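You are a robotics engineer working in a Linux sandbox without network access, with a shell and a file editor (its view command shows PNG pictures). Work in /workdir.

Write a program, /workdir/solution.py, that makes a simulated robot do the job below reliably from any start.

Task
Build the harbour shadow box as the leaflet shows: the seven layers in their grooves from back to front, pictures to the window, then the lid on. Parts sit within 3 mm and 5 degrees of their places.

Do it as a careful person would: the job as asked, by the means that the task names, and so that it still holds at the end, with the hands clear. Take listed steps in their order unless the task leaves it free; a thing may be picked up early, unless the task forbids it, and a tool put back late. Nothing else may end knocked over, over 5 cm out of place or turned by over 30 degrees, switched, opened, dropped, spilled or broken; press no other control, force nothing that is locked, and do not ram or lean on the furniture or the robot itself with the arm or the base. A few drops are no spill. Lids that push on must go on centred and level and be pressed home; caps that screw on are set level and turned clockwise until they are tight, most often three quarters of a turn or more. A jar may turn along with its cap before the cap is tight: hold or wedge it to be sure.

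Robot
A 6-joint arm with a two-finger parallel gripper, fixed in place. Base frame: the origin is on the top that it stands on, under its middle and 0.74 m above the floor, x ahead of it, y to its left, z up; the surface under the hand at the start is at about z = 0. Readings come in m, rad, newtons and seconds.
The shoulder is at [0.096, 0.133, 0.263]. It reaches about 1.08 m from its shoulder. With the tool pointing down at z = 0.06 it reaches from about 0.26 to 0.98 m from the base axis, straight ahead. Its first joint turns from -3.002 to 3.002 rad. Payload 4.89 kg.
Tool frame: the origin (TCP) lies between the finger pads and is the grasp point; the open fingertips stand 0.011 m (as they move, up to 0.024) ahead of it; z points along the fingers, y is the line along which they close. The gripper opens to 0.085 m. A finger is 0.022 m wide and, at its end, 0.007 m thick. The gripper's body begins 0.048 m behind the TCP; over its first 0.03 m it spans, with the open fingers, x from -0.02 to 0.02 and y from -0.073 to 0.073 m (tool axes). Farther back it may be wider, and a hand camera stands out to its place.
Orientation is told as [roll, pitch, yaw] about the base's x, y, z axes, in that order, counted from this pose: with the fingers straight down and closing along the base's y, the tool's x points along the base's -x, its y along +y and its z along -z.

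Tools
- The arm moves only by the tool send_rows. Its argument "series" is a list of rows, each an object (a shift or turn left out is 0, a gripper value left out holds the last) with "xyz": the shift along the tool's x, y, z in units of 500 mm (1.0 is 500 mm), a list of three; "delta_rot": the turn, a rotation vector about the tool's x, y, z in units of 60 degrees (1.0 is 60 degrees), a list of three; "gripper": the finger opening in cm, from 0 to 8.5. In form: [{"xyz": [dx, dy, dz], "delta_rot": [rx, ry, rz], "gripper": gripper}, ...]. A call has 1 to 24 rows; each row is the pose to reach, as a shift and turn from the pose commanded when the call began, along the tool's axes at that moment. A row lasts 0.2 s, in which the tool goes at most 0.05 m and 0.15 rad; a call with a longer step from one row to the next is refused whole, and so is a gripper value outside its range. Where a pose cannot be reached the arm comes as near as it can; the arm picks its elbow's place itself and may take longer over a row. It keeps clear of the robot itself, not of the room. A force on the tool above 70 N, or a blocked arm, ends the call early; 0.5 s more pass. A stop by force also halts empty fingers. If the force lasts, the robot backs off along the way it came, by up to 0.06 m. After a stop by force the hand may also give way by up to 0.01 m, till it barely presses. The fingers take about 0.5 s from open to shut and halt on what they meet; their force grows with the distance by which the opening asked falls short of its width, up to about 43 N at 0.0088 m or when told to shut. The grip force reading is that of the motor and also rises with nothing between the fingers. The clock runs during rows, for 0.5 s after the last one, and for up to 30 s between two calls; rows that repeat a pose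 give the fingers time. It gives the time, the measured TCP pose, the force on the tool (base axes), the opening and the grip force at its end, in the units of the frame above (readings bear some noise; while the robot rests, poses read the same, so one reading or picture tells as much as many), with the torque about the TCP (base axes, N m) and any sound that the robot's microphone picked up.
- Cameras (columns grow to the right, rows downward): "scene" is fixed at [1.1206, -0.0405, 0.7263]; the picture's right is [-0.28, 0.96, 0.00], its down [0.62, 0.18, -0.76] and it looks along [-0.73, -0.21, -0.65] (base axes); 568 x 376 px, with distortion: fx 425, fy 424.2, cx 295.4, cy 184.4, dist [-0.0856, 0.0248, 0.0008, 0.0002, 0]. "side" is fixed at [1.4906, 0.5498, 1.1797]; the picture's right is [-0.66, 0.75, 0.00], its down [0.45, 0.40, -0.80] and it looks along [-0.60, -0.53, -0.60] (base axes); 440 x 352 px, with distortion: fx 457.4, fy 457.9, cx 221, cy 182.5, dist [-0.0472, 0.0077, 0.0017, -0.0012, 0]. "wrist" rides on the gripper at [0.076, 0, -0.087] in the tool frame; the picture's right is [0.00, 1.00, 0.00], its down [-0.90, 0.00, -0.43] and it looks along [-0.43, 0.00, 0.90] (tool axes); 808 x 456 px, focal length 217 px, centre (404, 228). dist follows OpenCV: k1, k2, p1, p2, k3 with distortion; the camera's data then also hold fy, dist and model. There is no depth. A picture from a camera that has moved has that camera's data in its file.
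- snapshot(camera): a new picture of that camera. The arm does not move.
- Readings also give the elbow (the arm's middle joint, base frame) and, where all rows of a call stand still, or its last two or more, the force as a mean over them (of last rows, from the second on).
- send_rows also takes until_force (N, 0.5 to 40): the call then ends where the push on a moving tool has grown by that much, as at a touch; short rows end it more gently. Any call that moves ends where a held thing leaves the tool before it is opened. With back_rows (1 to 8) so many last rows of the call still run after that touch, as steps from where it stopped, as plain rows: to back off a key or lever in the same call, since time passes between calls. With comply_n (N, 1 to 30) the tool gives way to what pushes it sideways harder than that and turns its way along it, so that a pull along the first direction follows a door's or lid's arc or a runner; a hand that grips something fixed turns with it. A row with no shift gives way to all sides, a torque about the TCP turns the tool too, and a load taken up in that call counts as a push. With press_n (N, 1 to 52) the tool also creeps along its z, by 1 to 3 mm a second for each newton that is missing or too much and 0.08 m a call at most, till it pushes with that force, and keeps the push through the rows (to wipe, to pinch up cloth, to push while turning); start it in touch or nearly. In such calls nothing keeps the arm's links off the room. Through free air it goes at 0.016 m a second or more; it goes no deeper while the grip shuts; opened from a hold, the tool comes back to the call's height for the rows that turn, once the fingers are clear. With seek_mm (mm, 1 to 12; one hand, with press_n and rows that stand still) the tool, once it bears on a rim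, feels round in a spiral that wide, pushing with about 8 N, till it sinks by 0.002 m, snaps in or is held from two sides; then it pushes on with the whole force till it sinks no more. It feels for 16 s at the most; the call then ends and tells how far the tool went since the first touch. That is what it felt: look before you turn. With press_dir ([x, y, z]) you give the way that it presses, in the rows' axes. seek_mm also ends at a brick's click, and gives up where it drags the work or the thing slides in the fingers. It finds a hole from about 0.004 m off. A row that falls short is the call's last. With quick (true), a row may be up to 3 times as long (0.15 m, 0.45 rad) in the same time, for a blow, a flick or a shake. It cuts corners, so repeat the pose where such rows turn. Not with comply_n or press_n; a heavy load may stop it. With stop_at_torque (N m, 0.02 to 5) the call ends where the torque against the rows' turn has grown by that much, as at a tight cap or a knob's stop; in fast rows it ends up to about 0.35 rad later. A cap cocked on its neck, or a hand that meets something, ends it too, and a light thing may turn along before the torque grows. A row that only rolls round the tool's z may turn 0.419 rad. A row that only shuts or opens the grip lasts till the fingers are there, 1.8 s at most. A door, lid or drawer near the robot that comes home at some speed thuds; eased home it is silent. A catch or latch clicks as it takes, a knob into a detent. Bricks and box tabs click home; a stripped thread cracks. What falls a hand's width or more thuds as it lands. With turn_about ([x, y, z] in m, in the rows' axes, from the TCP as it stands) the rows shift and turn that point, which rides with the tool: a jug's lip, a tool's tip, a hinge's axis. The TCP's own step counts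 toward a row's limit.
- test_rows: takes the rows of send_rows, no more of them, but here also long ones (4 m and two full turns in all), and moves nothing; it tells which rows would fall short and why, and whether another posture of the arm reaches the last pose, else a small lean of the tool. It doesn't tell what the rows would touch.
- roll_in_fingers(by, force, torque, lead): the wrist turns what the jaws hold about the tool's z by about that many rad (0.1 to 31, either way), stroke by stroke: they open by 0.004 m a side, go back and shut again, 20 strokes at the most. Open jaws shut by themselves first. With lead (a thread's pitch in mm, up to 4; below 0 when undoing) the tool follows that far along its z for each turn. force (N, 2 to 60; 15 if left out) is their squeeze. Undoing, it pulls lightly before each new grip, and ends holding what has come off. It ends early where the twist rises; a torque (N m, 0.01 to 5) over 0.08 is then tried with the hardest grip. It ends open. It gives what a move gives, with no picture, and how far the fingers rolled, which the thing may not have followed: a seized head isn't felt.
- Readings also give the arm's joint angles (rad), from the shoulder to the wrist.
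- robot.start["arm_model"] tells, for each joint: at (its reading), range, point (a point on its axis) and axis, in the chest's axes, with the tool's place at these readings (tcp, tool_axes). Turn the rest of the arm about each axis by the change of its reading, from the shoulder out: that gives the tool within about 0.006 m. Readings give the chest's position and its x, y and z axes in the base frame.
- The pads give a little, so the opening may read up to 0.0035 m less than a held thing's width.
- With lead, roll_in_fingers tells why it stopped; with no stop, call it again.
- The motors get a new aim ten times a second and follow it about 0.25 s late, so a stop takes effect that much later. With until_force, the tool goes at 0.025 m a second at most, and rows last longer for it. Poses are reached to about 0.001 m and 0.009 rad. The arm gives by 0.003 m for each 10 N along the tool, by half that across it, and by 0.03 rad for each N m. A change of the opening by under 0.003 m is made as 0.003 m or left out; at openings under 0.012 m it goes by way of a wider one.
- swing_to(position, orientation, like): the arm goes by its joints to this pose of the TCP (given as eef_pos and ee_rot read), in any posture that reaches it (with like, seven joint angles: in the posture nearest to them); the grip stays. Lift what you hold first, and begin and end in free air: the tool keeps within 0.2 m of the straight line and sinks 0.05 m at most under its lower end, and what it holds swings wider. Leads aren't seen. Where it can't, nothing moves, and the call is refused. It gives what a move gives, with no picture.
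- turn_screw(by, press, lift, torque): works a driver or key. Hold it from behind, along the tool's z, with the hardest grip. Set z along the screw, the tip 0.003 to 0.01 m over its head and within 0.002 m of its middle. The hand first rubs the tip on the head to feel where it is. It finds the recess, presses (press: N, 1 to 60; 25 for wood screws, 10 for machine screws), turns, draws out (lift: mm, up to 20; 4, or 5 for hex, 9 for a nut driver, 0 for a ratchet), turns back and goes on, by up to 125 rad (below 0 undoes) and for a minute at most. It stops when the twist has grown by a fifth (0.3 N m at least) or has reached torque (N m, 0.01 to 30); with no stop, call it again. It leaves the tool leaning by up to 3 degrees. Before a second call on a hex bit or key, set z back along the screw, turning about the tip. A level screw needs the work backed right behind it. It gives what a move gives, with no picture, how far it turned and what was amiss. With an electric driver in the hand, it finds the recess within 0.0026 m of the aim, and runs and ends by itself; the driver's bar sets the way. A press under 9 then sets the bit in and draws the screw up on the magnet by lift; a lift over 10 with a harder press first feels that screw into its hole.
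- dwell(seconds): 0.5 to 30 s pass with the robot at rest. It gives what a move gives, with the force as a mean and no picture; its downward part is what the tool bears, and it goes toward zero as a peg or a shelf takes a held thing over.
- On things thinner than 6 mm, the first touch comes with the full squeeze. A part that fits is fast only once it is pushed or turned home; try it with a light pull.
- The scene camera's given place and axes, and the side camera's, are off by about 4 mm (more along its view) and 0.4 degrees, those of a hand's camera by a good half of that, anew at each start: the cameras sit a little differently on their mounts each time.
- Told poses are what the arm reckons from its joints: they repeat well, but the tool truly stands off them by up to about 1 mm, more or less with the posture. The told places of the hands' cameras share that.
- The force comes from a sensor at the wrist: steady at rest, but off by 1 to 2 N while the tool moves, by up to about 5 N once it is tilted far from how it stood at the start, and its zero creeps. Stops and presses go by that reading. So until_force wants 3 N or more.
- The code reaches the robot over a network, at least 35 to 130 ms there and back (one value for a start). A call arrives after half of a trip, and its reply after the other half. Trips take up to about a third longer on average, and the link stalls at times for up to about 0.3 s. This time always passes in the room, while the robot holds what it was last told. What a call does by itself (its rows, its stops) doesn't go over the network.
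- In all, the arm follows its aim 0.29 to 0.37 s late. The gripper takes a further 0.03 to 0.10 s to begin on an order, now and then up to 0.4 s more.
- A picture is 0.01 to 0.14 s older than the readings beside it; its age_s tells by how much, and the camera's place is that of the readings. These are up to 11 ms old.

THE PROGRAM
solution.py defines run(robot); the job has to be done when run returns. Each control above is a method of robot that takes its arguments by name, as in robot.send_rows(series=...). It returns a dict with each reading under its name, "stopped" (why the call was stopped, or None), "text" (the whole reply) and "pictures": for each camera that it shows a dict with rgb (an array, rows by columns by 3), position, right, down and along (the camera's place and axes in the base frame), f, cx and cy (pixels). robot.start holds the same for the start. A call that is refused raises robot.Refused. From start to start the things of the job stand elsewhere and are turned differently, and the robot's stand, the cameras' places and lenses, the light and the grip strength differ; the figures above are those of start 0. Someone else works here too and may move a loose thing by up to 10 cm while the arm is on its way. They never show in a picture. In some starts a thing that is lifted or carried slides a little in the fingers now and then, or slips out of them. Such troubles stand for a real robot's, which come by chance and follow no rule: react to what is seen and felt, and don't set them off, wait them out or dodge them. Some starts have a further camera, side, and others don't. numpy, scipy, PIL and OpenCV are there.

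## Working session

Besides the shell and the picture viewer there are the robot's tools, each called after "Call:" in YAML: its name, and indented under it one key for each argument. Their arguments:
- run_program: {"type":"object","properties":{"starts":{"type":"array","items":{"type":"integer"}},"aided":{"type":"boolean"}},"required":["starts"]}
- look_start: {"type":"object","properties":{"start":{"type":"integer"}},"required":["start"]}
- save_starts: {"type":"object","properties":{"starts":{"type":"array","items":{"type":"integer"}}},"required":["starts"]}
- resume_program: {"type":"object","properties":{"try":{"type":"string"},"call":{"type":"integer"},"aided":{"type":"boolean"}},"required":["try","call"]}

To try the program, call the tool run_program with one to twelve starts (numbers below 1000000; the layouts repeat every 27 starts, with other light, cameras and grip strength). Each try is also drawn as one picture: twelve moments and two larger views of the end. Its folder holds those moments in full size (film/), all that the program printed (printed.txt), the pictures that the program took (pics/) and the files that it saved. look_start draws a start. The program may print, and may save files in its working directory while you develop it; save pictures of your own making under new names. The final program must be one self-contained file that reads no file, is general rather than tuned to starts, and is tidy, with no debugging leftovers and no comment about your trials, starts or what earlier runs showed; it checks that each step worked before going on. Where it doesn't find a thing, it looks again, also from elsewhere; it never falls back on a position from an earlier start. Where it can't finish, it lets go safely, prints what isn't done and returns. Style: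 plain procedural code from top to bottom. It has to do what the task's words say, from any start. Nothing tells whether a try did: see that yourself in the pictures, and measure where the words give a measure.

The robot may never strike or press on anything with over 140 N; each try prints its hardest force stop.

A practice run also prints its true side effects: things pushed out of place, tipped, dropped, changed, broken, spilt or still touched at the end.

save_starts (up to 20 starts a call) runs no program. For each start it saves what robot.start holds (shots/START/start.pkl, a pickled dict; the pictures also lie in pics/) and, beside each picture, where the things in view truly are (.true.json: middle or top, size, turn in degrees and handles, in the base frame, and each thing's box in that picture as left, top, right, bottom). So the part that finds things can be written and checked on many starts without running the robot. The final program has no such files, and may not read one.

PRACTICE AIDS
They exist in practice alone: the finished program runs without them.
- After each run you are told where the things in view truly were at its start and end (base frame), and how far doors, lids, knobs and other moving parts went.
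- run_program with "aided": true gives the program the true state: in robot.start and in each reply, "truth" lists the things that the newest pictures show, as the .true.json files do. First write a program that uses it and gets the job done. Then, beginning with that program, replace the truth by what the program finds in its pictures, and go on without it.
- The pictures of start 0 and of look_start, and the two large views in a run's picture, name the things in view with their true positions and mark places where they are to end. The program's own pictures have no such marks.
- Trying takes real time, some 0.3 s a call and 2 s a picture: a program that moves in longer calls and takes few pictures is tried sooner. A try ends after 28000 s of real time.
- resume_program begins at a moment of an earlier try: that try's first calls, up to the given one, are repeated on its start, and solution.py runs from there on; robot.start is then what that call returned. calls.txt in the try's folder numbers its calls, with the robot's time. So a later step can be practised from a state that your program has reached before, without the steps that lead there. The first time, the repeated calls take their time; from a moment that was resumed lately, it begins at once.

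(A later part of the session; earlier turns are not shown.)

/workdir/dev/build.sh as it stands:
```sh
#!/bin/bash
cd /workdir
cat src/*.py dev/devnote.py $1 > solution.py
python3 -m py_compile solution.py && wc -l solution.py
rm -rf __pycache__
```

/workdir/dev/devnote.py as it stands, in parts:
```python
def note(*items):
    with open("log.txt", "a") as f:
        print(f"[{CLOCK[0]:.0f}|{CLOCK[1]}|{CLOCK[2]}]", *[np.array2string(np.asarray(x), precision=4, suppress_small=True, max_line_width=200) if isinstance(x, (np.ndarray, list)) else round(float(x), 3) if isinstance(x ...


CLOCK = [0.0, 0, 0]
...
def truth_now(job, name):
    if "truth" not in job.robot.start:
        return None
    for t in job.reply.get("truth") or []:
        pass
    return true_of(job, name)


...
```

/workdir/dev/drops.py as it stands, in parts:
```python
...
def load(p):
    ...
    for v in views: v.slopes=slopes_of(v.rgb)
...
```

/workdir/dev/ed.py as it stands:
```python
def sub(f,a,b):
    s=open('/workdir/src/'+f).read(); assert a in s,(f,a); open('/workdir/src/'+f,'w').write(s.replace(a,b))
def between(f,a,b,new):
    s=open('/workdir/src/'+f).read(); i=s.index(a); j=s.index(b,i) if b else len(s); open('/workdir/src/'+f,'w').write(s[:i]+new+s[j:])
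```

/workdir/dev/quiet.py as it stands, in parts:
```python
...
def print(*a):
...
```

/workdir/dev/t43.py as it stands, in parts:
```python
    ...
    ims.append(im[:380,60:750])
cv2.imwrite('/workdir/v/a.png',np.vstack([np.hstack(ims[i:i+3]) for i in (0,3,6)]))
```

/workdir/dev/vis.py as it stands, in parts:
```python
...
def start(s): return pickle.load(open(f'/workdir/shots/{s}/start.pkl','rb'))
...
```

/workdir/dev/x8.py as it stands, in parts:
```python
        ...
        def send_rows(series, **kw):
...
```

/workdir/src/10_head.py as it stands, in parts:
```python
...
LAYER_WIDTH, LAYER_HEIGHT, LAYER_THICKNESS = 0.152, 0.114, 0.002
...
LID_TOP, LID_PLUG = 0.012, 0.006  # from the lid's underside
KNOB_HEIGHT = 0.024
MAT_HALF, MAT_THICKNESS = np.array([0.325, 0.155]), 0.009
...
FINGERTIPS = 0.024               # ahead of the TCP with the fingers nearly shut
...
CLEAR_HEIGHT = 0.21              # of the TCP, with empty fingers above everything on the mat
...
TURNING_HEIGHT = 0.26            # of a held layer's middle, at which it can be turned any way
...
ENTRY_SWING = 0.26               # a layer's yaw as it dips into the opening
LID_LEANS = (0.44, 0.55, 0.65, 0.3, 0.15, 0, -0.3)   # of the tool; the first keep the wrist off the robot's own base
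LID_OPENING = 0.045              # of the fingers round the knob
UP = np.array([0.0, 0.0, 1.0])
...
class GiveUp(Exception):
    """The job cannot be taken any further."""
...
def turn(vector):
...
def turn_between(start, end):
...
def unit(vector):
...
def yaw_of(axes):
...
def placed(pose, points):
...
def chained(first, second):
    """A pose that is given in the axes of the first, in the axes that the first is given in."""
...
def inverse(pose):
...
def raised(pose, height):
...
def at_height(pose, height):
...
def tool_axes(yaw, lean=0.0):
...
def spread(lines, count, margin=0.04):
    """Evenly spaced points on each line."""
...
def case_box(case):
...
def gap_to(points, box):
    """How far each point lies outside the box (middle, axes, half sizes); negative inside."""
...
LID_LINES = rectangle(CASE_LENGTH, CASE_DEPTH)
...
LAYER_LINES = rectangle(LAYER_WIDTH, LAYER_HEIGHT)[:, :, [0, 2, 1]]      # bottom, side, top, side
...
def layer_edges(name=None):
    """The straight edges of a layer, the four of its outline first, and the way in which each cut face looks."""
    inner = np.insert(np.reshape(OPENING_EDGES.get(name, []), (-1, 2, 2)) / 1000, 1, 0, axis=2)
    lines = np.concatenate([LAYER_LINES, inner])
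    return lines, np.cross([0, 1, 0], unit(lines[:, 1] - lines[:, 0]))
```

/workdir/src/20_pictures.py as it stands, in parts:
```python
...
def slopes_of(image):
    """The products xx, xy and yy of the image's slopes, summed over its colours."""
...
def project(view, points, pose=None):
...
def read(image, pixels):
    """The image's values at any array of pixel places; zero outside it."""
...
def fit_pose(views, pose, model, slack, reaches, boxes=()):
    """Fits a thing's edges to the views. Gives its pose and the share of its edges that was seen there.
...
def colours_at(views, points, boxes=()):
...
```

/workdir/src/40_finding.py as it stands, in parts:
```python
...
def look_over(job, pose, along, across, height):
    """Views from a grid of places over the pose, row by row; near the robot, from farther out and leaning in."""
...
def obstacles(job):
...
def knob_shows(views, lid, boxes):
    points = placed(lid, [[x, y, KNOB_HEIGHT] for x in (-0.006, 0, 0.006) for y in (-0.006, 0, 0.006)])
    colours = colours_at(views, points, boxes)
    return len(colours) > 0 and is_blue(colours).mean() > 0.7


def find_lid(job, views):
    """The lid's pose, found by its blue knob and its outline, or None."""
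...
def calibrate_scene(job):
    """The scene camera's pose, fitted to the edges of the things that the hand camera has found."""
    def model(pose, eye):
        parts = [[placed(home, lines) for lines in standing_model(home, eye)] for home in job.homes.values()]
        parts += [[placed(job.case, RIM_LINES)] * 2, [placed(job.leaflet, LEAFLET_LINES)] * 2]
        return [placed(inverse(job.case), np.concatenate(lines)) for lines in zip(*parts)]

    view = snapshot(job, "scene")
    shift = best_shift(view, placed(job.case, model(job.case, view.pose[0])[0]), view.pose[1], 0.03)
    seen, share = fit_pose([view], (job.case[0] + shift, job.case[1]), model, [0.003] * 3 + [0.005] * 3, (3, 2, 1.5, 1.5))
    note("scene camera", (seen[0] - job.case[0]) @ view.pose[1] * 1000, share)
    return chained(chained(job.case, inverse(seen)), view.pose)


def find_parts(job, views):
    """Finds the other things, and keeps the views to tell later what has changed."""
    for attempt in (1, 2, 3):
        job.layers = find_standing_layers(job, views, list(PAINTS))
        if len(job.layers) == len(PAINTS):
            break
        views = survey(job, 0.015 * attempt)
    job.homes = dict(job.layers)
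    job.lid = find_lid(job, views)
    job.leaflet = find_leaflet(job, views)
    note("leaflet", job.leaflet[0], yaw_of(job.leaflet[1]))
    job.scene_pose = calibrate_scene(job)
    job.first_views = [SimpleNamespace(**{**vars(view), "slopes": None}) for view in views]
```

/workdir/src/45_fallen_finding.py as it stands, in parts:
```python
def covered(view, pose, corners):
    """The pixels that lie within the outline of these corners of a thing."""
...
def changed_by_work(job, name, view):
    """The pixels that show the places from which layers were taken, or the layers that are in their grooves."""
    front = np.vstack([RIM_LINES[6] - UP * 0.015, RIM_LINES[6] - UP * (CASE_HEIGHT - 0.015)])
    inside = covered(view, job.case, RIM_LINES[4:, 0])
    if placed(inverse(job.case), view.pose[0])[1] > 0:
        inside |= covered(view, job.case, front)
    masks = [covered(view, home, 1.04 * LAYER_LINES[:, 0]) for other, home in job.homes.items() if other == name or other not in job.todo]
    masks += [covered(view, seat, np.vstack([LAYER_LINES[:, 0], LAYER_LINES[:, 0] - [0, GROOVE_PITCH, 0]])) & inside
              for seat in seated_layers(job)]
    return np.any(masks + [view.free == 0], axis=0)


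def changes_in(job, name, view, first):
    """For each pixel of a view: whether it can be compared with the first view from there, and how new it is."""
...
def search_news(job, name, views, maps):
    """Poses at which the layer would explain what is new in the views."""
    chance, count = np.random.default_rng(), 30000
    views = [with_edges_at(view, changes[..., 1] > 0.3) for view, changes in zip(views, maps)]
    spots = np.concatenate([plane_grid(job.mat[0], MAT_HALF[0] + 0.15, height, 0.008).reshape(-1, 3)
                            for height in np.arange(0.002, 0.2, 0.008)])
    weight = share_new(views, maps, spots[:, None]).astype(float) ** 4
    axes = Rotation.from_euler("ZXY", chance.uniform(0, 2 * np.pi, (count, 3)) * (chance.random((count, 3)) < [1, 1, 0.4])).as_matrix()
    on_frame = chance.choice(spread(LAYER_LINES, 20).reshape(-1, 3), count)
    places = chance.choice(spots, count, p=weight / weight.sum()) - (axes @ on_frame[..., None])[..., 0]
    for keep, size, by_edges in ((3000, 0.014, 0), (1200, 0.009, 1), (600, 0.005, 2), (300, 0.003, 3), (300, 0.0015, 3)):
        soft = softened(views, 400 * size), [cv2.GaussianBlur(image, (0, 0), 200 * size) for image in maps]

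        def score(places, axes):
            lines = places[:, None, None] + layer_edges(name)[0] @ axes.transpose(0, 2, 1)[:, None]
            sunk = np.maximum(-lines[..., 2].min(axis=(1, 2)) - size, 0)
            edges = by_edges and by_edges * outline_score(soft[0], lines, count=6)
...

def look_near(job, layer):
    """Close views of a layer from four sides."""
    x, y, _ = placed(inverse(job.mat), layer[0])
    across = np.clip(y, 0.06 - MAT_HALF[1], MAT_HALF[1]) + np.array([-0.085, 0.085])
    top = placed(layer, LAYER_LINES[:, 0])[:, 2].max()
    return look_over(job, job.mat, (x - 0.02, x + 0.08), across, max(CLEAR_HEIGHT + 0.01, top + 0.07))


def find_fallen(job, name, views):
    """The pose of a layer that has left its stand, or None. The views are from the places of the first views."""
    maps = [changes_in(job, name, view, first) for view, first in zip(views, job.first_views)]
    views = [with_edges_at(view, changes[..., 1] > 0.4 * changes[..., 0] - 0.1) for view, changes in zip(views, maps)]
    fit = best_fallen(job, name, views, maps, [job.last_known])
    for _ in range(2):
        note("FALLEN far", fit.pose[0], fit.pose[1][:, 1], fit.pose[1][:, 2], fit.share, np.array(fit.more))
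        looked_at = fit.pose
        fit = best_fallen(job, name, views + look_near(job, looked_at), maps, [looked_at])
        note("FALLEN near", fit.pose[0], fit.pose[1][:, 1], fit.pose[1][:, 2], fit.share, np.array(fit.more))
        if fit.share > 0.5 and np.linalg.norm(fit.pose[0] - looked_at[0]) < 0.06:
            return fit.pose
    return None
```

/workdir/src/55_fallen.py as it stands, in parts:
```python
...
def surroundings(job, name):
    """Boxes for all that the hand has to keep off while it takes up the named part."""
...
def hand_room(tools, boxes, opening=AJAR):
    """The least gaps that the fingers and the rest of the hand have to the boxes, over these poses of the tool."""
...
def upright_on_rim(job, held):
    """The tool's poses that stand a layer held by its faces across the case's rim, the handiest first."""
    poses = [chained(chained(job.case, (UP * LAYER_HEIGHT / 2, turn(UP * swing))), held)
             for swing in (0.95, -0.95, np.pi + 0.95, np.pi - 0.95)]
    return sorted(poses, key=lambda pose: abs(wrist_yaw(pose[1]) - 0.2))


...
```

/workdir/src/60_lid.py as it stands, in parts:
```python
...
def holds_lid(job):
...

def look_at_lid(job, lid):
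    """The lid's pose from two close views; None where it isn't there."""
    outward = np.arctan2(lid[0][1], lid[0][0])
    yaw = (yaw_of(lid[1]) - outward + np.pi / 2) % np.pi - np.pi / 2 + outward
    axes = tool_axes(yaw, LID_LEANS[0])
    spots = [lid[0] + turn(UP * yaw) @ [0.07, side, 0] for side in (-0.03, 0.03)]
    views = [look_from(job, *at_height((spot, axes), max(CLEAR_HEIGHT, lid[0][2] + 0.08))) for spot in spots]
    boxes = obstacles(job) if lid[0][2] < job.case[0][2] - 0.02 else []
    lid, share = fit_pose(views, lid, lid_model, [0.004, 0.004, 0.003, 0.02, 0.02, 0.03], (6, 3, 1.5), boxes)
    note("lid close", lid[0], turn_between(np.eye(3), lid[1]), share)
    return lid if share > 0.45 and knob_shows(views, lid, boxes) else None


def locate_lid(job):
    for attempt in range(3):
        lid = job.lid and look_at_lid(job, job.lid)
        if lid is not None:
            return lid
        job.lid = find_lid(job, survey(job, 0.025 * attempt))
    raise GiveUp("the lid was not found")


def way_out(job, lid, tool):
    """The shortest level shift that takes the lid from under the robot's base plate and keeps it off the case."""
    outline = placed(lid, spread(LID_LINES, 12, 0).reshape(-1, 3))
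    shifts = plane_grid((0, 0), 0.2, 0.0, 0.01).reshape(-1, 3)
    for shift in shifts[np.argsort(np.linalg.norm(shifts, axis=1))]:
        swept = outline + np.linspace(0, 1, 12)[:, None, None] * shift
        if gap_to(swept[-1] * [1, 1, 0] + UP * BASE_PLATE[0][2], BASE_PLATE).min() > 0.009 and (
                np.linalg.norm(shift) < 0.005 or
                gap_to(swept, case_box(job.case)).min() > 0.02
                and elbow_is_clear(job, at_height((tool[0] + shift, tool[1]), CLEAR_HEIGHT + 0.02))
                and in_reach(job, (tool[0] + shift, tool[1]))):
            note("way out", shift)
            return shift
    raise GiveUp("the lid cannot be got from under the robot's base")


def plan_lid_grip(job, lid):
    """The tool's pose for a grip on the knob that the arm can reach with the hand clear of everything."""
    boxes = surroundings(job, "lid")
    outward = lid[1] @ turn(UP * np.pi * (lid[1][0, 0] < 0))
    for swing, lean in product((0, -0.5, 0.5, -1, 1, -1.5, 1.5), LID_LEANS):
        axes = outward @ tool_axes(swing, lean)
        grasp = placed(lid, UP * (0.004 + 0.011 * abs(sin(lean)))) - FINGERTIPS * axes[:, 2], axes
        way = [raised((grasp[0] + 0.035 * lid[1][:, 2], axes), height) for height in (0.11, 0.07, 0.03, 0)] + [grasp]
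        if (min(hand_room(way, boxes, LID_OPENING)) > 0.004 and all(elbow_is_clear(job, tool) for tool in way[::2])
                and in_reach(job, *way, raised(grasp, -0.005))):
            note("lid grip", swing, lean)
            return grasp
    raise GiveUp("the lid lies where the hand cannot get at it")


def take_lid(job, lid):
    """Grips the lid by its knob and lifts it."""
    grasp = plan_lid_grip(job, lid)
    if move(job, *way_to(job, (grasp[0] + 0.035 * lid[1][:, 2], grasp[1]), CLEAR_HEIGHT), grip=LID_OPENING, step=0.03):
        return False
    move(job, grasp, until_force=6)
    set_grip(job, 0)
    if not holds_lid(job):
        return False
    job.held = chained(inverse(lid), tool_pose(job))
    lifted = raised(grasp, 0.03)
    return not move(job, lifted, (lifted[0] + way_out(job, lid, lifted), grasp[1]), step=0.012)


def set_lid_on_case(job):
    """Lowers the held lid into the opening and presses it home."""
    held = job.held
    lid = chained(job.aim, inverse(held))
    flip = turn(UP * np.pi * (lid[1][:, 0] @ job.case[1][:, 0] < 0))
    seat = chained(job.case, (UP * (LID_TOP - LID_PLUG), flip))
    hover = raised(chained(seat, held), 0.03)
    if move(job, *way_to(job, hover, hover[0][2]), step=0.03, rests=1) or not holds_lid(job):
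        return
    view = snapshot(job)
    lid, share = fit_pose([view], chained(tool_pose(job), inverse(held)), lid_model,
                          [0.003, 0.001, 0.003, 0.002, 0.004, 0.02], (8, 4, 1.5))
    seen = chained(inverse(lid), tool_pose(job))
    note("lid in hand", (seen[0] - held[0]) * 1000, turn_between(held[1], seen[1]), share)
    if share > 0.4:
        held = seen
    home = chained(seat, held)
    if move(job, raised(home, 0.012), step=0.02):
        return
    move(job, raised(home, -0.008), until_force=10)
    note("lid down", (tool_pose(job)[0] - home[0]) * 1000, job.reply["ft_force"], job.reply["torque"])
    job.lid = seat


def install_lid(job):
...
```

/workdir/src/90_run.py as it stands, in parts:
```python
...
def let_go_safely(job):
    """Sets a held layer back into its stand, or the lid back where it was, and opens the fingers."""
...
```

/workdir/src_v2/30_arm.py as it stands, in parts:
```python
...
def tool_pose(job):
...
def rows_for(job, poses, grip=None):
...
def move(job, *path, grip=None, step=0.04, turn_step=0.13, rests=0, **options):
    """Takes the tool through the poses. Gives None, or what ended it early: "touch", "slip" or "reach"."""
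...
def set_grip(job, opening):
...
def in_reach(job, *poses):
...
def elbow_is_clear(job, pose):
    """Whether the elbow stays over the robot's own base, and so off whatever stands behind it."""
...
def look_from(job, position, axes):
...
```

```bash
cd /workdir; cat > /tmp/e.py <<'EOF'
exec(open('/workdir/dev/ed.py').read())
sub('55_fallen.py','''    poses = [chained(chained(job.case, (UP * LAYER_HEIGHT / 2, turn(UP * swing))), held)
             for swing in (0.95, -0.95, np.pi + 0.95, np.pi - 0.95)]
''','''    poses = [chained(chained(job.case, (UP * LAYER_HEIGHT / 2, turn(UP * side * swing))), held)
             for side in (1, -1) for swing in np.linspace(0.95, np.pi - 0.95, 5)]
''')
F='45_fallen_finding.py'
sub(F,'''def look_near(job, layer):
    """Close views of a layer from four sides."""
    x, y, _ = placed(inverse(job.mat), layer[0])
    across = np.clip(y, 0.06 - MAT_HALF[1], MAT_HALF[1]) + np.array([-0.085, 0.085])
    top = placed(layer, LAYER_LINES[:, 0])[:, 2].max()
    return look_over(job, job.mat, (x - 0.02, x + 0.08), across, max(CLEAR_HEIGHT + 0.01, top + 0.07))
''','''def look_near(job, corners):
    """Close views from four sides of a thing with these corners."""
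    x, y, _ = placed(inverse(job.mat), corners.mean(axis=0))
    across = np.clip(y, 0.06 - MAT_HALF[1], MAT_HALF[1]) + np.array([-0.085, 0.085])
    return look_over(job, job.mat, (x - 0.02, x + 0.08), across, max(CLEAR_HEIGHT + 0.01, corners[:, 2].max() + 0.07))
''')
sub(F,'look_near(job, looked_at)','look_near(job, placed(looked_at, LAYER_LINES[:, 0]))')
open('/workdir/src/'+F,'a').write('''

def find_fallen_lid(job, views):
    """The pose of the lid however it lies, or None. The views are from the places of the first views."""
    maps = [changes_in(job, "lid", view, first) for view, first in zip(views, job.first_views)]
    guesses = [(place + axes[:, 1] * side * LID_TOP / 4, axes @ turn([-side * np.pi / 2, 0, 0]))
               for place, axes in search_news(job, "lid", views, maps) for side in (1, -1)]
    fits = [fit_pose(views, guess, lid_model, [0.006] * 3 + [0.1] * 3, (6, 4, 2.5, 1.5), obstacles(job)) for guess in guesses]
    note("LID FITS", *[f"{share:.2f} {knob_shows(views, lid, obstacles(job))}" for lid, share in sorted(fits, key=lambda fit: -fit[1])[:6]])
    fits = [(lid, share) for lid, share in fits if share > 0.45 and knob_shows(views, lid, obstacles(job))]
    return max(fits, key=lambda fit: fit[1])[0] if fits else None
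''')
sub(F,'''    masks += [covered(view, seat,''','''    masks += [covered(view, job.lid_home, 1.04 * LID_LINES[:, 0])] if name == "lid" and job.lid_home else []
    masks += [covered(view, seat,''')
sub(F,'chance.choice(spread(LAYER_LINES, 20)','chance.choice(spread(layer_edges(name)[0][:4], 20)')
sub('40_finding.py','    job.lid = find_lid(job, views)\n','    job.lid = job.lid_home = find_lid(job, views)\n')
sub('10_head.py','''    """The straight edges of a layer, the four of its outline first, and the way in which each cut face looks."""
''','''    """The straight edges of a layer, or of the lid taken as one, the outline first, and the way in which each cut face looks."""
''')
sub('10_head.py','lines = np.concatenate([LAYER_LINES, inner])','lines = np.concatenate([LID_LINES[:, :, [0, 2, 1]] if name == "lid" else LAYER_LINES, inner])')
EOF
python3 /tmp/e.py; cat > dev/t45.py <<'EOF'
exec(open('/workdir/dev/t34.py').read().split("if __name__")[0])
def loadl(p):
    keep,views,r,t=pickle.load(open(p,'rb')); job=SimpleNamespace(**keep)
    for v in views: v.slopes=slopes_of(v.rgb)
    job.robot=SimpleNamespace(start=pickle.load(open('/workdir/shots/0/start.pkl','rb')))
    if not hasattr(job,'lid_home'): job.lid_home=chained(job.mat,(np.array([-0.225,0.095,0.012]),np.eye(3)))
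    return job,views,r,t
if __name__=='__main__':
  QUIET[0]=False
  for p in sys.argv[1:]:
    job,views,r,t=loadl('/workdir/runs/'+p+'.pkl'); t0=time.time()
    lid=find_fallen_lid(job,views)
    print(p,t['centre'],t['yaw'],t['tilt'],lid and (placed(lid,UP*0.006)*1000,lid[1][:,2]),'%.0fs'%(time.time()-t0))
EOF
python3 dev/t45.py 038_start51/lid_391 038_start43/lid_465 038_start49/lid_393 & python3 dev/t45.py 037_start47/lid_360 037_start50/lid_367 038_start43/lid_386 > /tmp/o2; wait; cat /tmp/o2
```

```text
    LID FITS 0.93 False 0.77 False 0.56 False 0.50 False 0.49 False 0.49 False
038_start51/lid_391 [0.338, -0.231, 0.094] 170.0 64 None 9s
    LID FITS 1.00 True 1.00 False 1.00 False 1.00 True 1.00 False 1.00 True
038_start43/lid_465 [0.242, -0.273, 0.043] 180.0 0 (array([ 242.2 , -271.97,   42.09]), array([-0.01,  0.  ,  1.  ])) 9s
    LID FITS 1.00 False 0.99 True 0.93 False 0.61 False 0.60 False 0.60 False
038_start49/lid_393 [0.301, -0.167, 0.028] 178.0 1 (array([ 300.36, -166.24,   27.62]), array([-0.02,  0.01,  1.  ])) 9sTraceback (most recent call last):
  File "/workdir/dev/t45.py", line 11, in <module>
    job,views,r,t=loadl('/workdir/runs/'+p+'.pkl'); t0=time.time()
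                  ~~~~~^^^^^^^^^^^^^^^^^^^^^^^^^^^
  File "/workdir/dev/t45.py", line 6, in loadl
    if not hasattr(job,'lid_home'): job.lid_home=chained(job.mat,(np.array([-0.225,0.095,0.012]),np.eye(3)))
                                                 ~~~~~~~^^^^^^^^^^^^^^^^^^^^^^^^^^^^^^^^^^^^^^^^^^^^^^^^^^^^
  File "src", line 108, in chained
  File "src", line 103, in placed
ValueError: matmul: Input operand 1 has a mismatch in its core dimension 0, with gufunc signature (n?,k),(k,m?)->(n?,m?) (size 2 is different from 3)
```

```bash
cd /workdir; cat > /tmp/e.py <<'EOF'
exec(open('/workdir/dev/ed.py').read())
sub('40_finding.py','''    colours = colours_at(views, points, boxes)
    return len(colours) > 0 and''','''    facing = [view for view in views if placed(inverse(lid), view.pose[0])[2] > KNOB_HEIGHT]
    colours = colours_at(facing, points, boxes) if facing else []
    return len(colours) > 0 and''')
F='60_lid.py'
between(F,'def look_at_lid','def way_out','''def look_at_lid(job, lid):
    """The lid's pose from close views; None where it isn't there."""
    outward = np.arctan2(lid[0][1], lid[0][0])
    yaw = (yaw_of(lid[1]) - outward + np.pi / 2) % np.pi - np.pi / 2 + outward
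    spots = [lid[0] + turn(UP * yaw) @ [0.07, side, 0] for side in (-0.03, 0.03)]
    if is_level(lid):
        views = [look_from(job, *at_height((spot, tool_axes(yaw, LID_LEANS[0])), max(CLEAR_HEIGHT, lid[0][2] + 0.08))) for spot in spots]
    else:
        views = look_near(job, placed(lid, LID_LINES[:, 0]))
    boxes = obstacles(job) if lid[0][2] < job.case[0][2] - 0.02 else []
    lid, share = fit_pose(views, lid, lid_model, [0.004, 0.004, 0.003, 0.02, 0.02, 0.03], (6, 3, 1.5), boxes)
    note("lid close", lid[0], turn_between(np.eye(3), lid[1]), share)
    return lid if share > 0.45 and knob_shows(views, lid, boxes) else None


def locate_lid(job):
    """Looks where the lid last lay, then all over the mat and round it."""
    lid = job.lid and look_at_lid(job, job.lid)
    for _ in range(3):
        if lid is None:
            views = [look_from(job, *first.tool) for first in job.first_views]
            guess = find_lid(job, views) or find_fallen_lid(job, views)
            lid = guess and look_at_lid(job, guess)
    if lid is None:
        raise GiveUp("the lid was not found")
    return lid


''')
sub(F,'''def look_at_lid''','''def is_level(lid):
    return lid[1][2, 2] > 0.97


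def look_at_lid''')
sub(F,'''    for shift in shifts[np.argsort''','''    room = min(0.02, gap_to(outline, case_box(job.case)).min() - 0.001)
    for shift in shifts[np.argsort''')
sub(F,'gap_to(swept, case_box(job.case)).min() > 0.02','gap_to(swept, case_box(job.case)).min() > room')
between(F,'def plan_lid_grip','def take_lid','''def way_to_case(job, start, lid, held):
    """The lid's seat on the case, and the tool's way from the start to just above it."""
    flip = turn(UP * np.pi * (lid[1][:, 0] @ job.case[1][:, 0] < 0))
    seat = chained(job.case, (UP * (LID_TOP - LID_PLUG), flip))
    hover = raised(chained(seat, held), 0.03)
    if is_level(lid):
        return seat, [at_height(start, max(start[0][2], hover[0][2])), hover]
    return seat, [chained(at_height(pose, TURNING_HEIGHT + 0.02), held) for pose in (lid, (lid[0], seat[1]), seat)] + [hover]


def plan_lid_grip(job, lid):
    """The tool's pose for a grip on the knob with which the arm can take the lid to the case, the hand clear of everything."""
    boxes = surroundings(job, "lid")
    outward = turn(UP * np.pi * (lid[1][0, 0] < 0))
    for swing, lean in product(LID_SWINGS, LID_LEANS):
        axes = outward @ tool_axes(swing, lean)
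        held = UP * (0.004 + 0.011 * abs(sin(lean))) - FINGERTIPS * axes[:, 2], axes
        grasp = chained(lid, held)
        way = [raised((grasp[0] + 0.035 * lid[1][:, 2], grasp[1]), height) for height in (0.11, 0.07, 0.03, 0)] + [grasp]
        onward = way_to_case(job, grasp, lid, held)[1]
        if (grasp[1][2, 2] < -0.6 and min(hand_room(way, boxes, LID_OPENING)) > 0.004
                and all(elbow_is_clear(job, tool) for tool in way[::2] + onward[1:])
                and in_reach(job, *way, raised(grasp, -0.005), *onward, raised(onward[-1], -0.04))):
            note("lid grip", swing, lean)
            return grasp
    raise GiveUp("the lid lies where the hand cannot get at it")


''')
between(F,'''    lid = chained(job.aim, inverse(held))
''','''        return
    view = snapshot''','''    seat, way = way_to_case(job, job.aim, chained(job.aim, inverse(held)), held)
    if move(job, *way, step=0.03, turn_step=0.1, rests=1) or not holds_lid(job):
''')
sub('10_head.py','LID_LEANS = (0.44, 0.55, 0.65, 0.3, 0.15, 0, -0.3)   # of','LID_SWINGS = (0, -0.5, 0.5, -1, 1, -1.5, 1.5, -2.1, 2.1, -2.6, 2.6, 3.1)\nLID_LEANS = (0.44, 0.55, 0.65, 0.3, 0.15, 0, -0.3, 0.85, 1.05)   # of')
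EOF
python3 /tmp/e.py; python3 dev/t45.py 038_start51/lid_391 038_start51/lid_410; cat src/60_lid.py | sed -n '/^def take_lid/,$p'; grep -n "" runs/038_start51/calls.txt | sed -n '350,372p' | cut -c1-150; dev/lg2.sh 038_start51 '^\[[0-9]+\|3[5-7]' | head -20
```

```text
    LID FITS 0.93 False 0.62 False 0.60 False 0.54 False 0.47 False 0.47 False
038_start51/lid_391 [0.338, -0.231, 0.094] 170.0 64 None 9s
    LID FITS 0.83 False 0.81 False 0.78 False 0.77 False 0.75 False 0.73 False
038_start51/lid_410 [0.338, -0.231, 0.094] 170.0 64 None 9s
def take_lid(job, lid):
    """Grips the lid by its knob and lifts it."""
    grasp = plan_lid_grip(job, lid)
    if move(job, *way_to(job, (grasp[0] + 0.035 * lid[1][:, 2], grasp[1]), CLEAR_HEIGHT), grip=LID_OPENING, step=0.03):
        return False
    move(job, grasp, until_force=6)
    set_grip(job, 0)
    if not holds_lid(job):
        return False
    job.held = chained(inverse(lid), tool_pose(job))
    lifted = raised(grasp, 0.03)
    return not move(job, lifted, (lifted[0] + way_out(job, lid, lifted), grasp[1]), step=0.012)


def set_lid_on_case(job):
    """Lowers the held lid into the opening and presses it home."""
    held = job.held
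    seat, way = way_to_case(job, job.aim, chained(job.aim, inverse(held)), held)
    if move(job, *way, step=0.03, turn_step=0.1, rests=1) or not holds_lid(job):
        return
    view = snapshot(job)
    lid, share = fit_pose([view], chained(tool_pose(job), inverse(held)), lid_model,
                          [0.003, 0.001, 0.003, 0.002, 0.004, 0.02], (8, 4, 1.5))
    seen = chained(inverse(lid), tool_pose(job))
    note("lid in hand", (seen[0] - held[0]) * 1000, turn_between(held[1], seen[1]), share)
    if share > 0.4:
        held = seen
    home = chained(seat, held)
    if move(job, raised(home, 0.012), step=0.02):
        return
    move(job, raised(home, -0.008), until_force=10)
    note("lid down", (tool_pose(job)[0] - home[0]) * 1000, job.reply["ft_force"], job.reply["torque"])
    job.lid = seat


def install_lid(job):
    for _ in range(5):
        job.lid = locate_lid(job)
        spy_lid(job)
        if take_lid(job, job.lid):
            set_lid_on_case(job)
        set_grip(job, LID_OPENING)
        lid = look_at_lid(job, job.lid)
        if lid is not None:
            corners = placed(inverse(job.case), placed(lid, LID_LINES[:, 0]))
            misses = np.abs(corners) - [CASE_LENGTH / 2, CASE_DEPTH / 2, LID_TOP - LID_PLUG]
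            note("lid misses", misses.T * 1000)
            if np.abs(misses).max() < 0.0028:
                return
    raise GiveUp("the lid could not be put on")
350:350 702.6 s send_rows
351:351 704.1 s send_rows
352:352 704.2 s snapshot
353:353 706.4 s send_rows
354:354 706.5 s snapshot
355:355 707.9 s send_rows
356:356 708.0 s snapshot
357:357 708.1 s snapshot
358:358 708.3 s test_rows
359:359 710.6 s send_rows
360:360 712.9 s send_rows
361:361 714.4 s send_rows
362:362 715.9 s send_rows
363:363 718.6 s send_rows
364:364 720.1 s send_rows
365:365 721.7 s send_rows
366:366 721.8 s snapshot
367:367 723.2 s send_rows
368:368 723.3 s snapshot
369:369 724.7 s send_rows
370:370 724.8 s snapshot
371:371 726.1 s send_rows
372:372 726.2 s snapshot
== 038_start51
36|18 mat miss .0
36|18 window -.579 mat [.475 -.295 .009] .0
36|18 standing [.703 -.180 .066] .003 .919 [.3 .508 .972] [.568 .573 .595]
36|18 standing [.253 -.364 .065] .002 .917 [.4 .393 .787] [.515 .513 .565]
36|18 standing [.703 -.260 .065] .011 .854 [.813 .929 1.1] [.536 .546 .527]
36|18 standing [.253 -.302 .066] .003 .841 [.272 .642 .794] [.454 .459 .458]
36|18 standing [.703 -.421 .066] -.004 .841 [.477 .541 .684] None
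36|18 standing [.703 -.341 .066] -.002 .833 [.304 .623 .547] [.540 .653 .623]
36|18 standing [.253 -.426 .065] -.004 .817 [.731 .765 .626] None
36|18 standing [.475 -.182 .053] -.002 .561 None [.418 .606 .678]
36|18 [[.72 .76 .66 .4 .14 .56 .69]
36|18 lid [.255 -.2 .04] [.253 -.200 .020] .001 .977
36|18 lid [.255 -.2 .04] [.253 -.200 .020] .001 .977
36|18 lid [.255 -.2 .04] [.253 -.200 .020] .001 .977
36|18 lid [.905 -.24 .03] [.902 -.241 .010] .55 .327
36|18 lid [.905 -.24 .03] [.909 -.246 .001] .329 .357
36|18 lid [.905 -.24 .03] [.897 -.234 .011] .026 .519
36|18 leaflet [.490 -.543 .136] -3.139
37|19 scene camera [14.7 .234 -.433] .51
```

```bash
cd /workdir; cat > dev/t46.py <<'EOF'
exec(open('/workdir/dev/t45.py').read().split("if __name__=='__main__':\n  Q")[0])
job,views,r,t=loadl('/workdir/runs/038_start51/lid_391.pkl')
maps = [changes_in(job, "lid", view, first) for view, first in zip(views, job.first_views)]
G=search_news(job, "lid", views, maps)
guesses = [(place + axes[:, 1] * side * LID_TOP / 4, axes @ turn([-side * np.pi / 2, 0, 0])) for place, axes in G for side in (1, -1)]
fits = [fit_pose(views, guess, lid_model, [0.006] * 3 + [0.1] * 3, (6, 4, 2.5, 1.5), obstacles(job)) for guess in guesses]
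for g,(l,s) in list(zip(guesses,fits))[:12]: print(g[0]*1000,g[1][:,2],'->',l[0]*1000,l[1][:,2],round(s,2),knob_shows(views,l,obstacles(job)))
ims=[]
for k in range(len(views)):
    im=(np.dstack([maps[k][...,0]*100,maps[k][...,1]*255,maps[k][...,1]*255])).astype(np.uint8)
    im=cv2.addWeighted(im,0.4,np.ascontiguousarray(views[k].rgb[:,:,::-1]),0.6,0)
    for g,col in zip(guesses[::2],[(0,0,255),(0,255,0),(255,0,255),(255,255,255)]):
        for a,b in project(views[k],placed(g,LID_LINES)): cv2.line(im,tuple(map(int,np.rint(a))),tuple(map(int,np.rint(b))),col,1)
    ims.append(im[:300,150:650])
cv2.imwrite('/workdir/v/a.png',np.vstack([np.hstack(ims[i:i+3]) for i in (0,3)]))
EOF
python3 dev/t46.py
```

```text
[ 338.35 -231.99   89.16] [-0.88  0.12  0.46] -> [ 342.22 -232.27   90.17] [-0.88  0.16  0.45] 0.93 False
[ 343.61 -232.7    86.37] [ 0.88 -0.12 -0.46] -> [ 344.77 -233.35   89.12] [ 0.87 -0.15 -0.48] 0.78 False
[ 315.63 -235.88  108.05] [-0.63  0.16  0.76] -> [ 311.24 -237.97  111.15] [-0.58  0.11  0.81] 0.39 False
[ 319.43 -236.85  103.5 ] [ 0.63 -0.16 -0.76] -> [ 321.12 -234.38  100.94] [ 0.67 -0.08 -0.74] 0.35 False
[ 301.78 -242.29  129.51] [-0.21 -0.29  0.93] -> [ 301.98 -241.67  130.32] [-0.18 -0.24  0.95] 0.42 False
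[ 303.06 -240.56  123.91] [ 0.21  0.29 -0.93] -> [ 303.35 -239.76  126.89] [ 0.18  0.16 -0.97] 0.47 False
[ 342.01 -297.79  134.56] [ 0.93 -0.31  0.21] -> [ 344.29 -296.47  140.59] [ 0.91 -0.29  0.3 ] 0.17 False
[ 336.45 -295.9   133.33] [-0.93  0.31 -0.21] -> [ 335.91 -291.95  128.43] [-0.92  0.31 -0.23] 0.21 False
[ 300.69 -250.4   151.33] [ 0.02 -0.13  0.99] -> [ 302.15 -249.02  154.15] [ 0.05 -0.03  1.  ] 0.6 False
[ 300.59 -249.6   145.39] [-0.02  0.13 -0.99] -> [ 302.8  -248.93  153.57] [-0.07  0.03 -1.  ] 0.54 False
[ 347.94 -277.06  136.32] [ 0.96 -0.2   0.18] -> [ 351.02 -274.44  121.71] [ 0.96 -0.15  0.23] 0.11 False
[ 342.17 -275.85  135.23] [-0.96  0.2  -0.18] -> [ 342.71 -272.93  116.27] [-0.96  0.22 -0.15] 0.19 False
```

View /workdir/v/a.png

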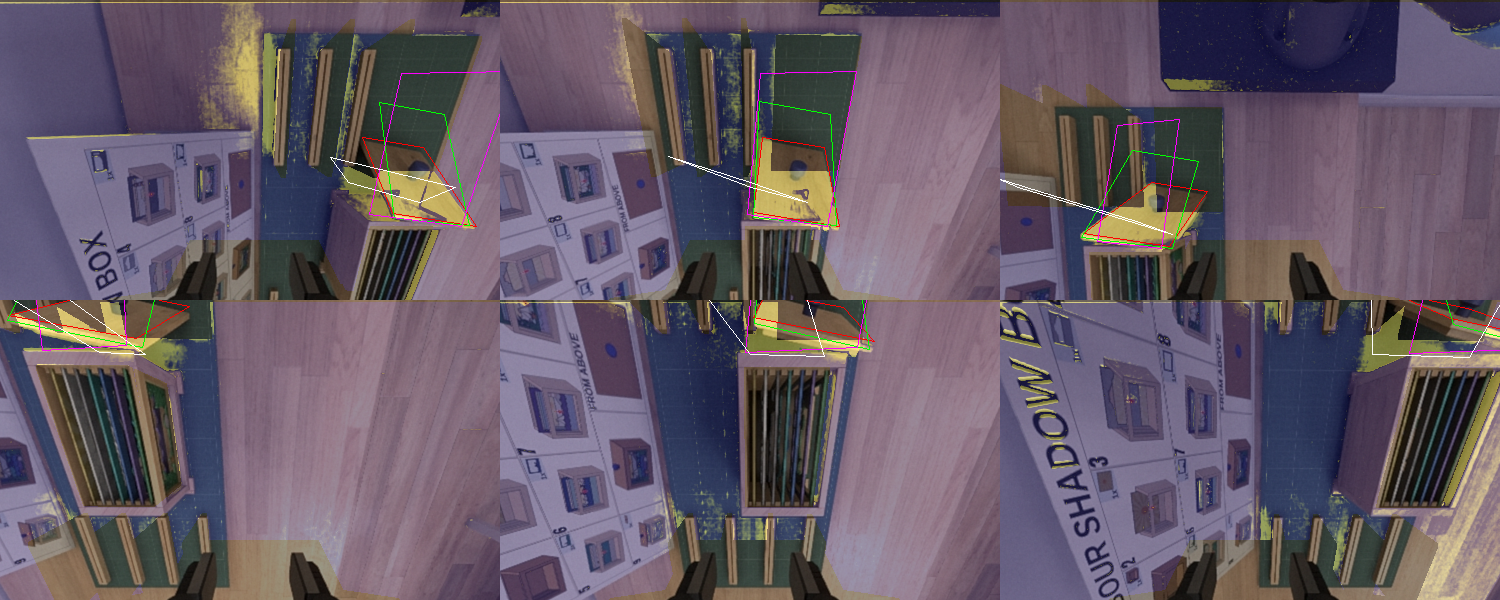

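```bash
cd /workdir; cat > /tmp/e.py <<'EOF'
exec(open('/workdir/dev/ed.py').read())
sub('40_finding.py','[[x, y, KNOB_HEIGHT] for x in (-0.006, 0, 0.006) for y in (-0.006, 0, 0.006)]','[[x, y, 0.75 * KNOB_HEIGHT] for x in (-0.005, 0, 0.005) for y in (-0.005, 0, 0.005)]')
EOF
python3 /tmp/e.py; python3 dev/t45.py 038_start51/lid_391 038_start43/lid_465 &  python3 dev/t45.py 038_start49/lid_393 038_start43/lid_425 038_start43/lid_386 >/tmp/o2; wait; cat /tmp/o2
cat > dev/x9.py <<'EOF'


import pickle
STATE = "/workdir/runs/038_start51/lid_391.pkl"
exec(open("/workdir/dev/x9_cfg.py").read())
_find_lid, _take_lid = find_lid, take_lid
DROP = {"at": None}


class Passing:
    def __init__(self, robot, send_rows):
        self._inner, self.send_rows = robot, send_rows

    def __getattr__(self, name):
        return getattr(self._inner, name)


def find_lid(job, views):
    r = _find_lid(job, views)
    t = truth_now(job, "lid")
    note("   TRUE lid lies", t and (t["centre"], t["yaw"], t["tilt"], t["foot_top_z"]), "found", r and r[0])
    pickle.dump(({k: v for k, v in vars(job).items() if k not in ("robot", "reply")}, [SimpleNamespace(**{**vars(v), "slopes": None}) for v in views], r, t), open(f"lid_{CLOCK[1]}.pkl", "wb"))
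    return r


def _run(robot):
    job = SimpleNamespace(**pickle.load(open(STATE, "rb"))[0], robot=robot, reply=robot.start)
    job.aim = tool_pose(job)
    job.lid_home = chained(job.mat, (np.array([-0.221, 0.095, 0.012]), np.eye(3)))
    job.lid = job.lid_home
    try:
        for k, share in enumerate(SHARES):
            note("ROUND", k, share)
            if share is not None:
                job.lid = locate_lid(job)
                if take_lid(job, job.lid):
                    seat, way = way_to_case(job, job.aim, chained(job.aim, inverse(job.held)), job.held)
                    hover = way[-1]
                    home = chained(job.lid_home, job.held)
                    start = at_height((home[0] + way_out(job, job.lid_home, home), home[1]), hover[0][2])
                    spot = start[0] + share * (hover[0] - start[0])
                    before = spot - 0.03 * unit(hover[0] - start[0])
                    move(job, way[0], (before, hover[1]), step=0.03)
                    rows = rows_for(job, [(spot + 0.03 * j * unit(hover[0] - start[0]), hover[1]) for j in range(3)])
                    job.reply = robot.send_rows(series=[dict(r, gripper=0 if j < 1 else 3.2) for j, r in enumerate(rows)])
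                    job.aim = tool_pose(job)
                set_grip(job, LID_OPENING)
                t = truth_now(job, "lid")
                note("DROPPED", t and (t["centre"], t["yaw"], t["tilt"], t["foot_top_z"]))
            if RECOVER:
                install_lid(job)
                t = truth_now(job, "lid")
                note("DONE", t and (t["centre"], t["yaw"], t["tilt"], t["foot_top_z"]))
    except (GiveUp, robot.Refused) as trouble:
        note("GAVE UP", trouble)
        let_go_safely(job)
EOF
cat > dev/x9_cfg.py <<'EOF'
SHARES = [None, 0.2, 0.35, 0.45, 0.55, 0.65, 0.75, 0.9]
RECOVER = True
EOF
dev/build.sh dev/x9.py
```

```text
    LID FITS 0.93 True 0.77 False 0.50 False 0.49 False 0.49 False 0.46 False
038_start51/lid_391 [0.338, -0.231, 0.094] 170.0 64 (array([ 336.94, -231.33,   92.85]), array([-0.88,  0.16,  0.45])) 10s
    LID FITS 1.00 True 1.00 False 1.00 True 1.00 False 0.67 False 0.65 False
038_start43/lid_465 [0.242, -0.273, 0.043] 180.0 0 (array([ 242.2 , -271.97,   42.09]), array([-0.01,  0.  ,  1.  ])) 10s
    LID FITS 1.00 False 0.99 True 0.65 False 0.62 False 0.62 False 0.61 False
038_start49/lid_393 [0.301, -0.167, 0.028] 178.0 1 (array([ 300.35, -166.24,   27.58]), array([-0.02,  0.01,  1.  ])) 10s
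    LID FITS 1.00 True 1.00 False 0.80 False 0.78 False 0.68 False 0.63 False
038_start43/lid_425 [0.206, -0.176, 0.027] 179.0 0 (array([ 205.18, -175.62,   26.49]), array([-0.02,  0.01,  1.  ])) 10s
    LID FITS 0.97 False 0.93 False 0.92 False 0.91 False 0.82 False 0.74 False
038_start43/lid_386 [0.205, -0.15, 0.027] 180.0 0 None 9s
1701 solution.py
```

Call:
resume_program:
  try: "038_start51"
  call: 372
  aided: true

```text
start 51: the program ran to its end; ended at 1318 s after 504 calls; force stops 0; side effects: none; picture: runs/039_start51/film.png
truly, at the start (base frame, m): sun layer middle [0.254, -0.426, 0.066], turned -180.0 degrees; cloud layer middle [0.704, -0.261, 0.066], turned -180.0 degrees; cliff layer middle [0.704, -0.421, 0.066], turned -180.0 degrees; boat layer middle [0.254, -0.301, 0.066], turned -180.0 degrees; whale layer middle [0.704, -0.181, 0.066], turned -180.0 degrees; surf layer middle [0.254, -0.364, 0.066], turned -180.0 degrees; kelp layer middle [0.704, -0.341, 0.066], turned -180.0 degrees; shadow box lid middle [0.254, -0.2, 0.027], turned -180.0 degrees; shadow box case middle [0.479, -0.255, 0.078], turned -180.0 degrees; shadow box project board middle [0.479, -0.295, 0.013], turned -180.0 degrees
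truly, at the end (base frame, m): sun layer middle [0.48, -0.293, 0.082], turned -180.0 degrees; cloud layer middle [0.48, -0.281, 0.082], turned -180.0 degrees; cliff layer middle [0.48, -0.268, 0.082], turned -180.0 degrees; boat layer middle [0.48, -0.255, 0.082], turned -180.0 degrees; whale layer middle [0.48, -0.242, 0.082], turned -180.0 degrees; surf layer middle [0.48, -0.229, 0.082], turned -180.0 degrees; kelp layer middle [0.48, -0.216, 0.082], turned -180.0 degrees; shadow box lid middle [0.479, -0.255, 0.159], turned 180.0 degrees; shadow box case middle [0.48, -0.255, 0.078], turned -180.0 degrees; shadow box project board middle [0.479, -0.295, 0.013], turned -180.0 degrees; shadow box leaflet middle [0.491, -0.564, 0.133], turned -180.0 degrees
```

```bash
cd /workdir; dev/lg2.sh 039_start51 'ROUND|DROPPED|DONE|GAVE|lid grip|LID FITS|Error|STOP|lid down|Trace|in hand|lies'
```

```text
== 039_start51
0|0 ROUND 0 None
23|12 TRUE lid lies ([.338, -.231, .094], 17.0, 64, [.006, .181]) found [.898 -.233 .015]
24|12 STOP [.866 -.182 .261] [-.001 .244 .026] [-.5 .4 1.4] .045 .0 reach out of reach, approached as far as the arm can: row 6 (row 6: joint 3 at its end (1 is at the shoulder); short by .032 m and .052 rad) joints allow a turn about the tool's z of: [3.316, 
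26|13 STOP [.866 -.182 .260] [-.001 .244 .026] [.1 .7 2.] .045 .0 reach out of reach, approached as far as the arm can: row 1 (row 1: joint 3 at its end (1 is at the shoulder); short by .037 m and .07 rad) joints allow a turn about the tool's z of: [3.316, -2.
33|15 lid grip 0 .15
38|15 STOP [.900 -.237 .210] [.138 .077 .011] [-.8 .1 1.1] .045 .1 reach out of reach, approached as far as the arm can: row 6 (row 6: joint 3 at its end (1 is at the shoulder); short by .015 m and .087 rad) joints allow a turn about the tool's z of: [3.491, -
40|16 STOP [.900 -.237 .21] [.14 .077 .011] [-.6 .4 1.1] .045 .1 reach out of reach, approached as far as the arm can: row 1 (row 1: joint 3 at its end (1 is at the shoulder); short by .025 m and .122 rad) joints allow a turn about the tool's z of: [3.491, -2.
42|17 STOP [.900 -.237 .21] [.14 .077 .011] [-.3 .5 1.1] .045 .1 reach out of reach, approached as far as the arm can: row 1 (row 1: joint 3 at its end (1 is at the shoulder); short by .023 m and .122 rad) joints allow a turn about the tool's z of: [3.491, -2.
44|18 STOP [.899 -.236 .21] [.14 .078 .011] [. .9 1.1] .045 .1 reach out of reach, approached as far as the arm can: row 1 (row 1: joint 3 at its end (1 is at the shoulder); short by .025 m and .122 rad) joints allow a turn about the tool's z of: [3.491, -2.4]
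64|29 TRUE lid lies ([.338, -.231, .094], 17.0, 64, [.006, .181]) found None
64|29 LID FITS .91 True .76 False .64 False .61 False .60 False .59 False
78|34 lid grip 0 .85
85|35 lid in hand [.318 .584 -.487] [.000 .000 -.014] .98
87|35 lid down [.452 .17 -.198] [.7 .8 2.6] [-.1 -.49 .18]
93|38 DONE ([.479, -.255, .159], -18.0, 0, [.141, .177])
93|38 ROUND 1 .2
98|40 lid grip 0 .44
106|41 DROPPED ([.298, -.215, .028], -18.0, 1, [.009, .047])
129|53 TRUE lid lies ([.298, -.215, .028], -18.0, 1, [.009, .047]) found [.296 -.215 .022]
135|56 lid grip 0 .3
141|57 lid in hand [-.131 -1.1 1.4] [-.000 -.000 -.005] .923
143|57 lid down [.463 -.294 -.151] [-.6 -.1 .9] [-.02 -.2 .]
149|60 DONE ([.48, -.255, .159], 18.0, 0, [.141, .177])
149|60 ROUND 2 .35
154|62 lid grip 0 .44
162|63 DROPPED ([.333, -.235, .088], -18.0, 54, [.005, .17])
185|75 TRUE lid lies ([.333, -.235, .088], -18.0, 54, [.005, .17]) found None
185|75 LID FITS .96 True .81 False .67 False .65 False .65 False .64 False
195|80 lid grip 0 .44
202|81 lid in hand [-.808 -.381 -.478] [-.000 -.000 -.008] .885
204|81 lid down [.688 .235 .366] [1.1 .6 3.6] [-.05 -.11 .06]
210|84 DONE ([.48, -.255, .159], -18.0, 0, [.141, .177])
210|84 ROUND 3 .45
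215|86 lid grip 0 .44
223|87 DROPPED ([.333, -.218, .088], 18.0, 54, [.005, .17])
246|99 TRUE lid lies ([.333, -.218, .088], 18.0, 54, [.005, .17]) found None
246|99 LID FITS .97 True .81 False .62 False .61 False .59 False .57 False
258|104 lid grip 0 .65
265|105 lid in hand [.986 .892 -.128] [.000 .000 -.012] .9
267|105 lid down [.354 -.255 -.066] [1.6 .7 2.8] [-.12 -.26 .08]
273|108 DONE ([.479, -.255, .159], 18.0, 0, [.141, .177])
273|108 ROUND 4 .55
278|110 lid grip 0 .44
286|111 DROPPED ([.334, -.222, .089], 178.0, 56, [.006, .172])
309|123 TRUE lid lies ([.334, -.222, .089], 178.0, 56, [.006, .172]) found None
309|123 LID FITS .97 True .77 False .60 False .60 False .59 False .59 False
321|128 lid grip 0 .65
328|129 lid in hand [-1.1 -1.2 -1.2] [-. -.000 -.015] .98
330|129 lid down [.292 .035 3.5] [-.3 .7 1.8] [-.11 -.33 .07]
336|132 DONE ([.479, -.255, .159], 18.0, 0, [.141, .177])
336|132 ROUND 5 .65
341|134 lid grip 0 .44
349|135 DROPPED ([.403, -.235, .165], -18.0, 0, [.147, .183])
372|147 TRUE lid lies ([.403, -.235, .165], -18.0, 0, [.147, .183]) found [.403 -.235 .158]
378|150 lid grip 0 .44
384|151 lid in hand [.452 .512 -.185] [. .000 -.002] .923
386|151 lid down [.367 -.145 -.646] [. .7 1.6] [-.11 -.22 .05]
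392|154 DONE ([.48, -.255, .159], -18.0, 0, [.141, .177])
392|154 ROUND 6 .75
397|156 lid grip 0 .44
405|157 DROPPED ([.416, -.241, .165], -18.0, 0, [.147, .183])
428|169 TRUE lid lies ([.416, -.241, .165], -18.0, 0, [.147, .183]) found [.415 -.242 .159]
434|172 lid grip 0 .44
440|173 lid in hand [-.670 -.372 -.755] [-. -.000 -.000] .941
442|173 lid down [.353 -.045 -.399] [. .3 1.9] [-.1 -.2 .05]
448|176 DONE ([.48, -.254, .159], -18.0, 0, [.141, .177])
448|176 ROUND 7 .9
453|178 lid grip 0 .44
461|179 DROPPED ([.448, -.247, .165], 179.0, 0, [.147, .183])
484|191 TRUE lid lies ([.448, -.247, .165], 179.0, 0, [.147, .183]) found [.447 -.247 .158]
490|194 lid grip 0 .44
496|195 lid in hand [-.102 .538 -.521] [-. -. -.006] .942
498|195 lid down [.307 .285 .072] [.3 .6 2.2] [-.11 -.18 .06]
504|198 DONE ([.479, -.255, .159], 18.0, 0, [.141, .177])
```

```bash
cd /workdir; grep -h "lid close" runs/0*/log.txt | awk '{print $NF}' | sort -n | awk '{printf "%s ", $1}' | cut -c1-900; echo; grep -h "\] lid \[" runs/03[5-9]*/log.txt | awk '{print $NF}' | sort -n | awk '$1>0.48{printf "%s ", $1}' | cut -c1-1200
```

```text
0.255 0.257 0.289 0.303 0.319 0.347 0.348 0.422 0.434 0.435 0.452 0.453 0.461 0.465 0.468 0.481 0.488 0.515 0.531 0.536 0.569 0.574 0.609 0.62 0.669 0.676 0.76 0.89 0.926 0.927 0.94 0.941 0.941 0.941 0.942 0.949 0.949 0.956 0.964 0.964 0.964 0.965 0.97 0.97 0.971 0.971 0.971 0.971 0.978 0.978 0.978 0.978 0.978 0.978 0.978 0.978 0.978 0.978 0.981 0.985 0.985 0.985 0.985 0.986 0.992 0.993 0.993 0.993 1.0 1.0 1.0 1.0 1.0 1.0 1.0 1.0 1.0 1.0 1.0 1.0 1.0 1.0 1.0 1.0 1.0 1.0 1.0 1.0 1.0 1.0 1.0 1.0 1.0 1.0 1.0 1.0 1.0 1.0 1.0 1.0 1.0 1.0 1.0 

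0.487 0.49 0.491 0.493 0.5 0.505 0.513 0.519 0.525 0.53 0.53 0.531 0.538 0.538 0.542 0.544 0.546 0.549 0.559 0.566 0.567 0.569 0.572 0.577 0.582 0.589 0.591 0.597 0.598 0.599 0.601 0.617 0.655 0.657 0.662 0.683 0.785 0.793 0.799 0.813 0.817 0.825 0.837 0.847 0.859 0.859 0.862 0.869 0.876 0.876 0.881 0.884 0.887 0.892 0.897 0.904 0.904 0.906 0.908 0.908 0.908 0.911 0.911 0.911 0.914 0.917 0.917 0.918 0.92 0.92 0.921 0.921 0.923 0.923 0.925 0.926 0.926 0.937 0.937 0.941 0.943 0.946 0.954 0.956 0.957 0.96 0.961 0.963 0.964 0.966 0.966 0.966 0.966 0.966 0.968 0.968 0.969 0.969 0.969 0.974 0.974 0.974 0.974 0.974 0.974 0.974 0.974 0.974 0.974 0.976 0.977 0.977 0.977 0.977 0.977 0.977 0.977 0.977 0.977 0.977 0.977 0.979 0.979 0.991 0.991 0.991 0.997 0.997 0.997 0.997 0.997 0.997 1.0 1.0 1.0 1.0 1.0 1.0 
```

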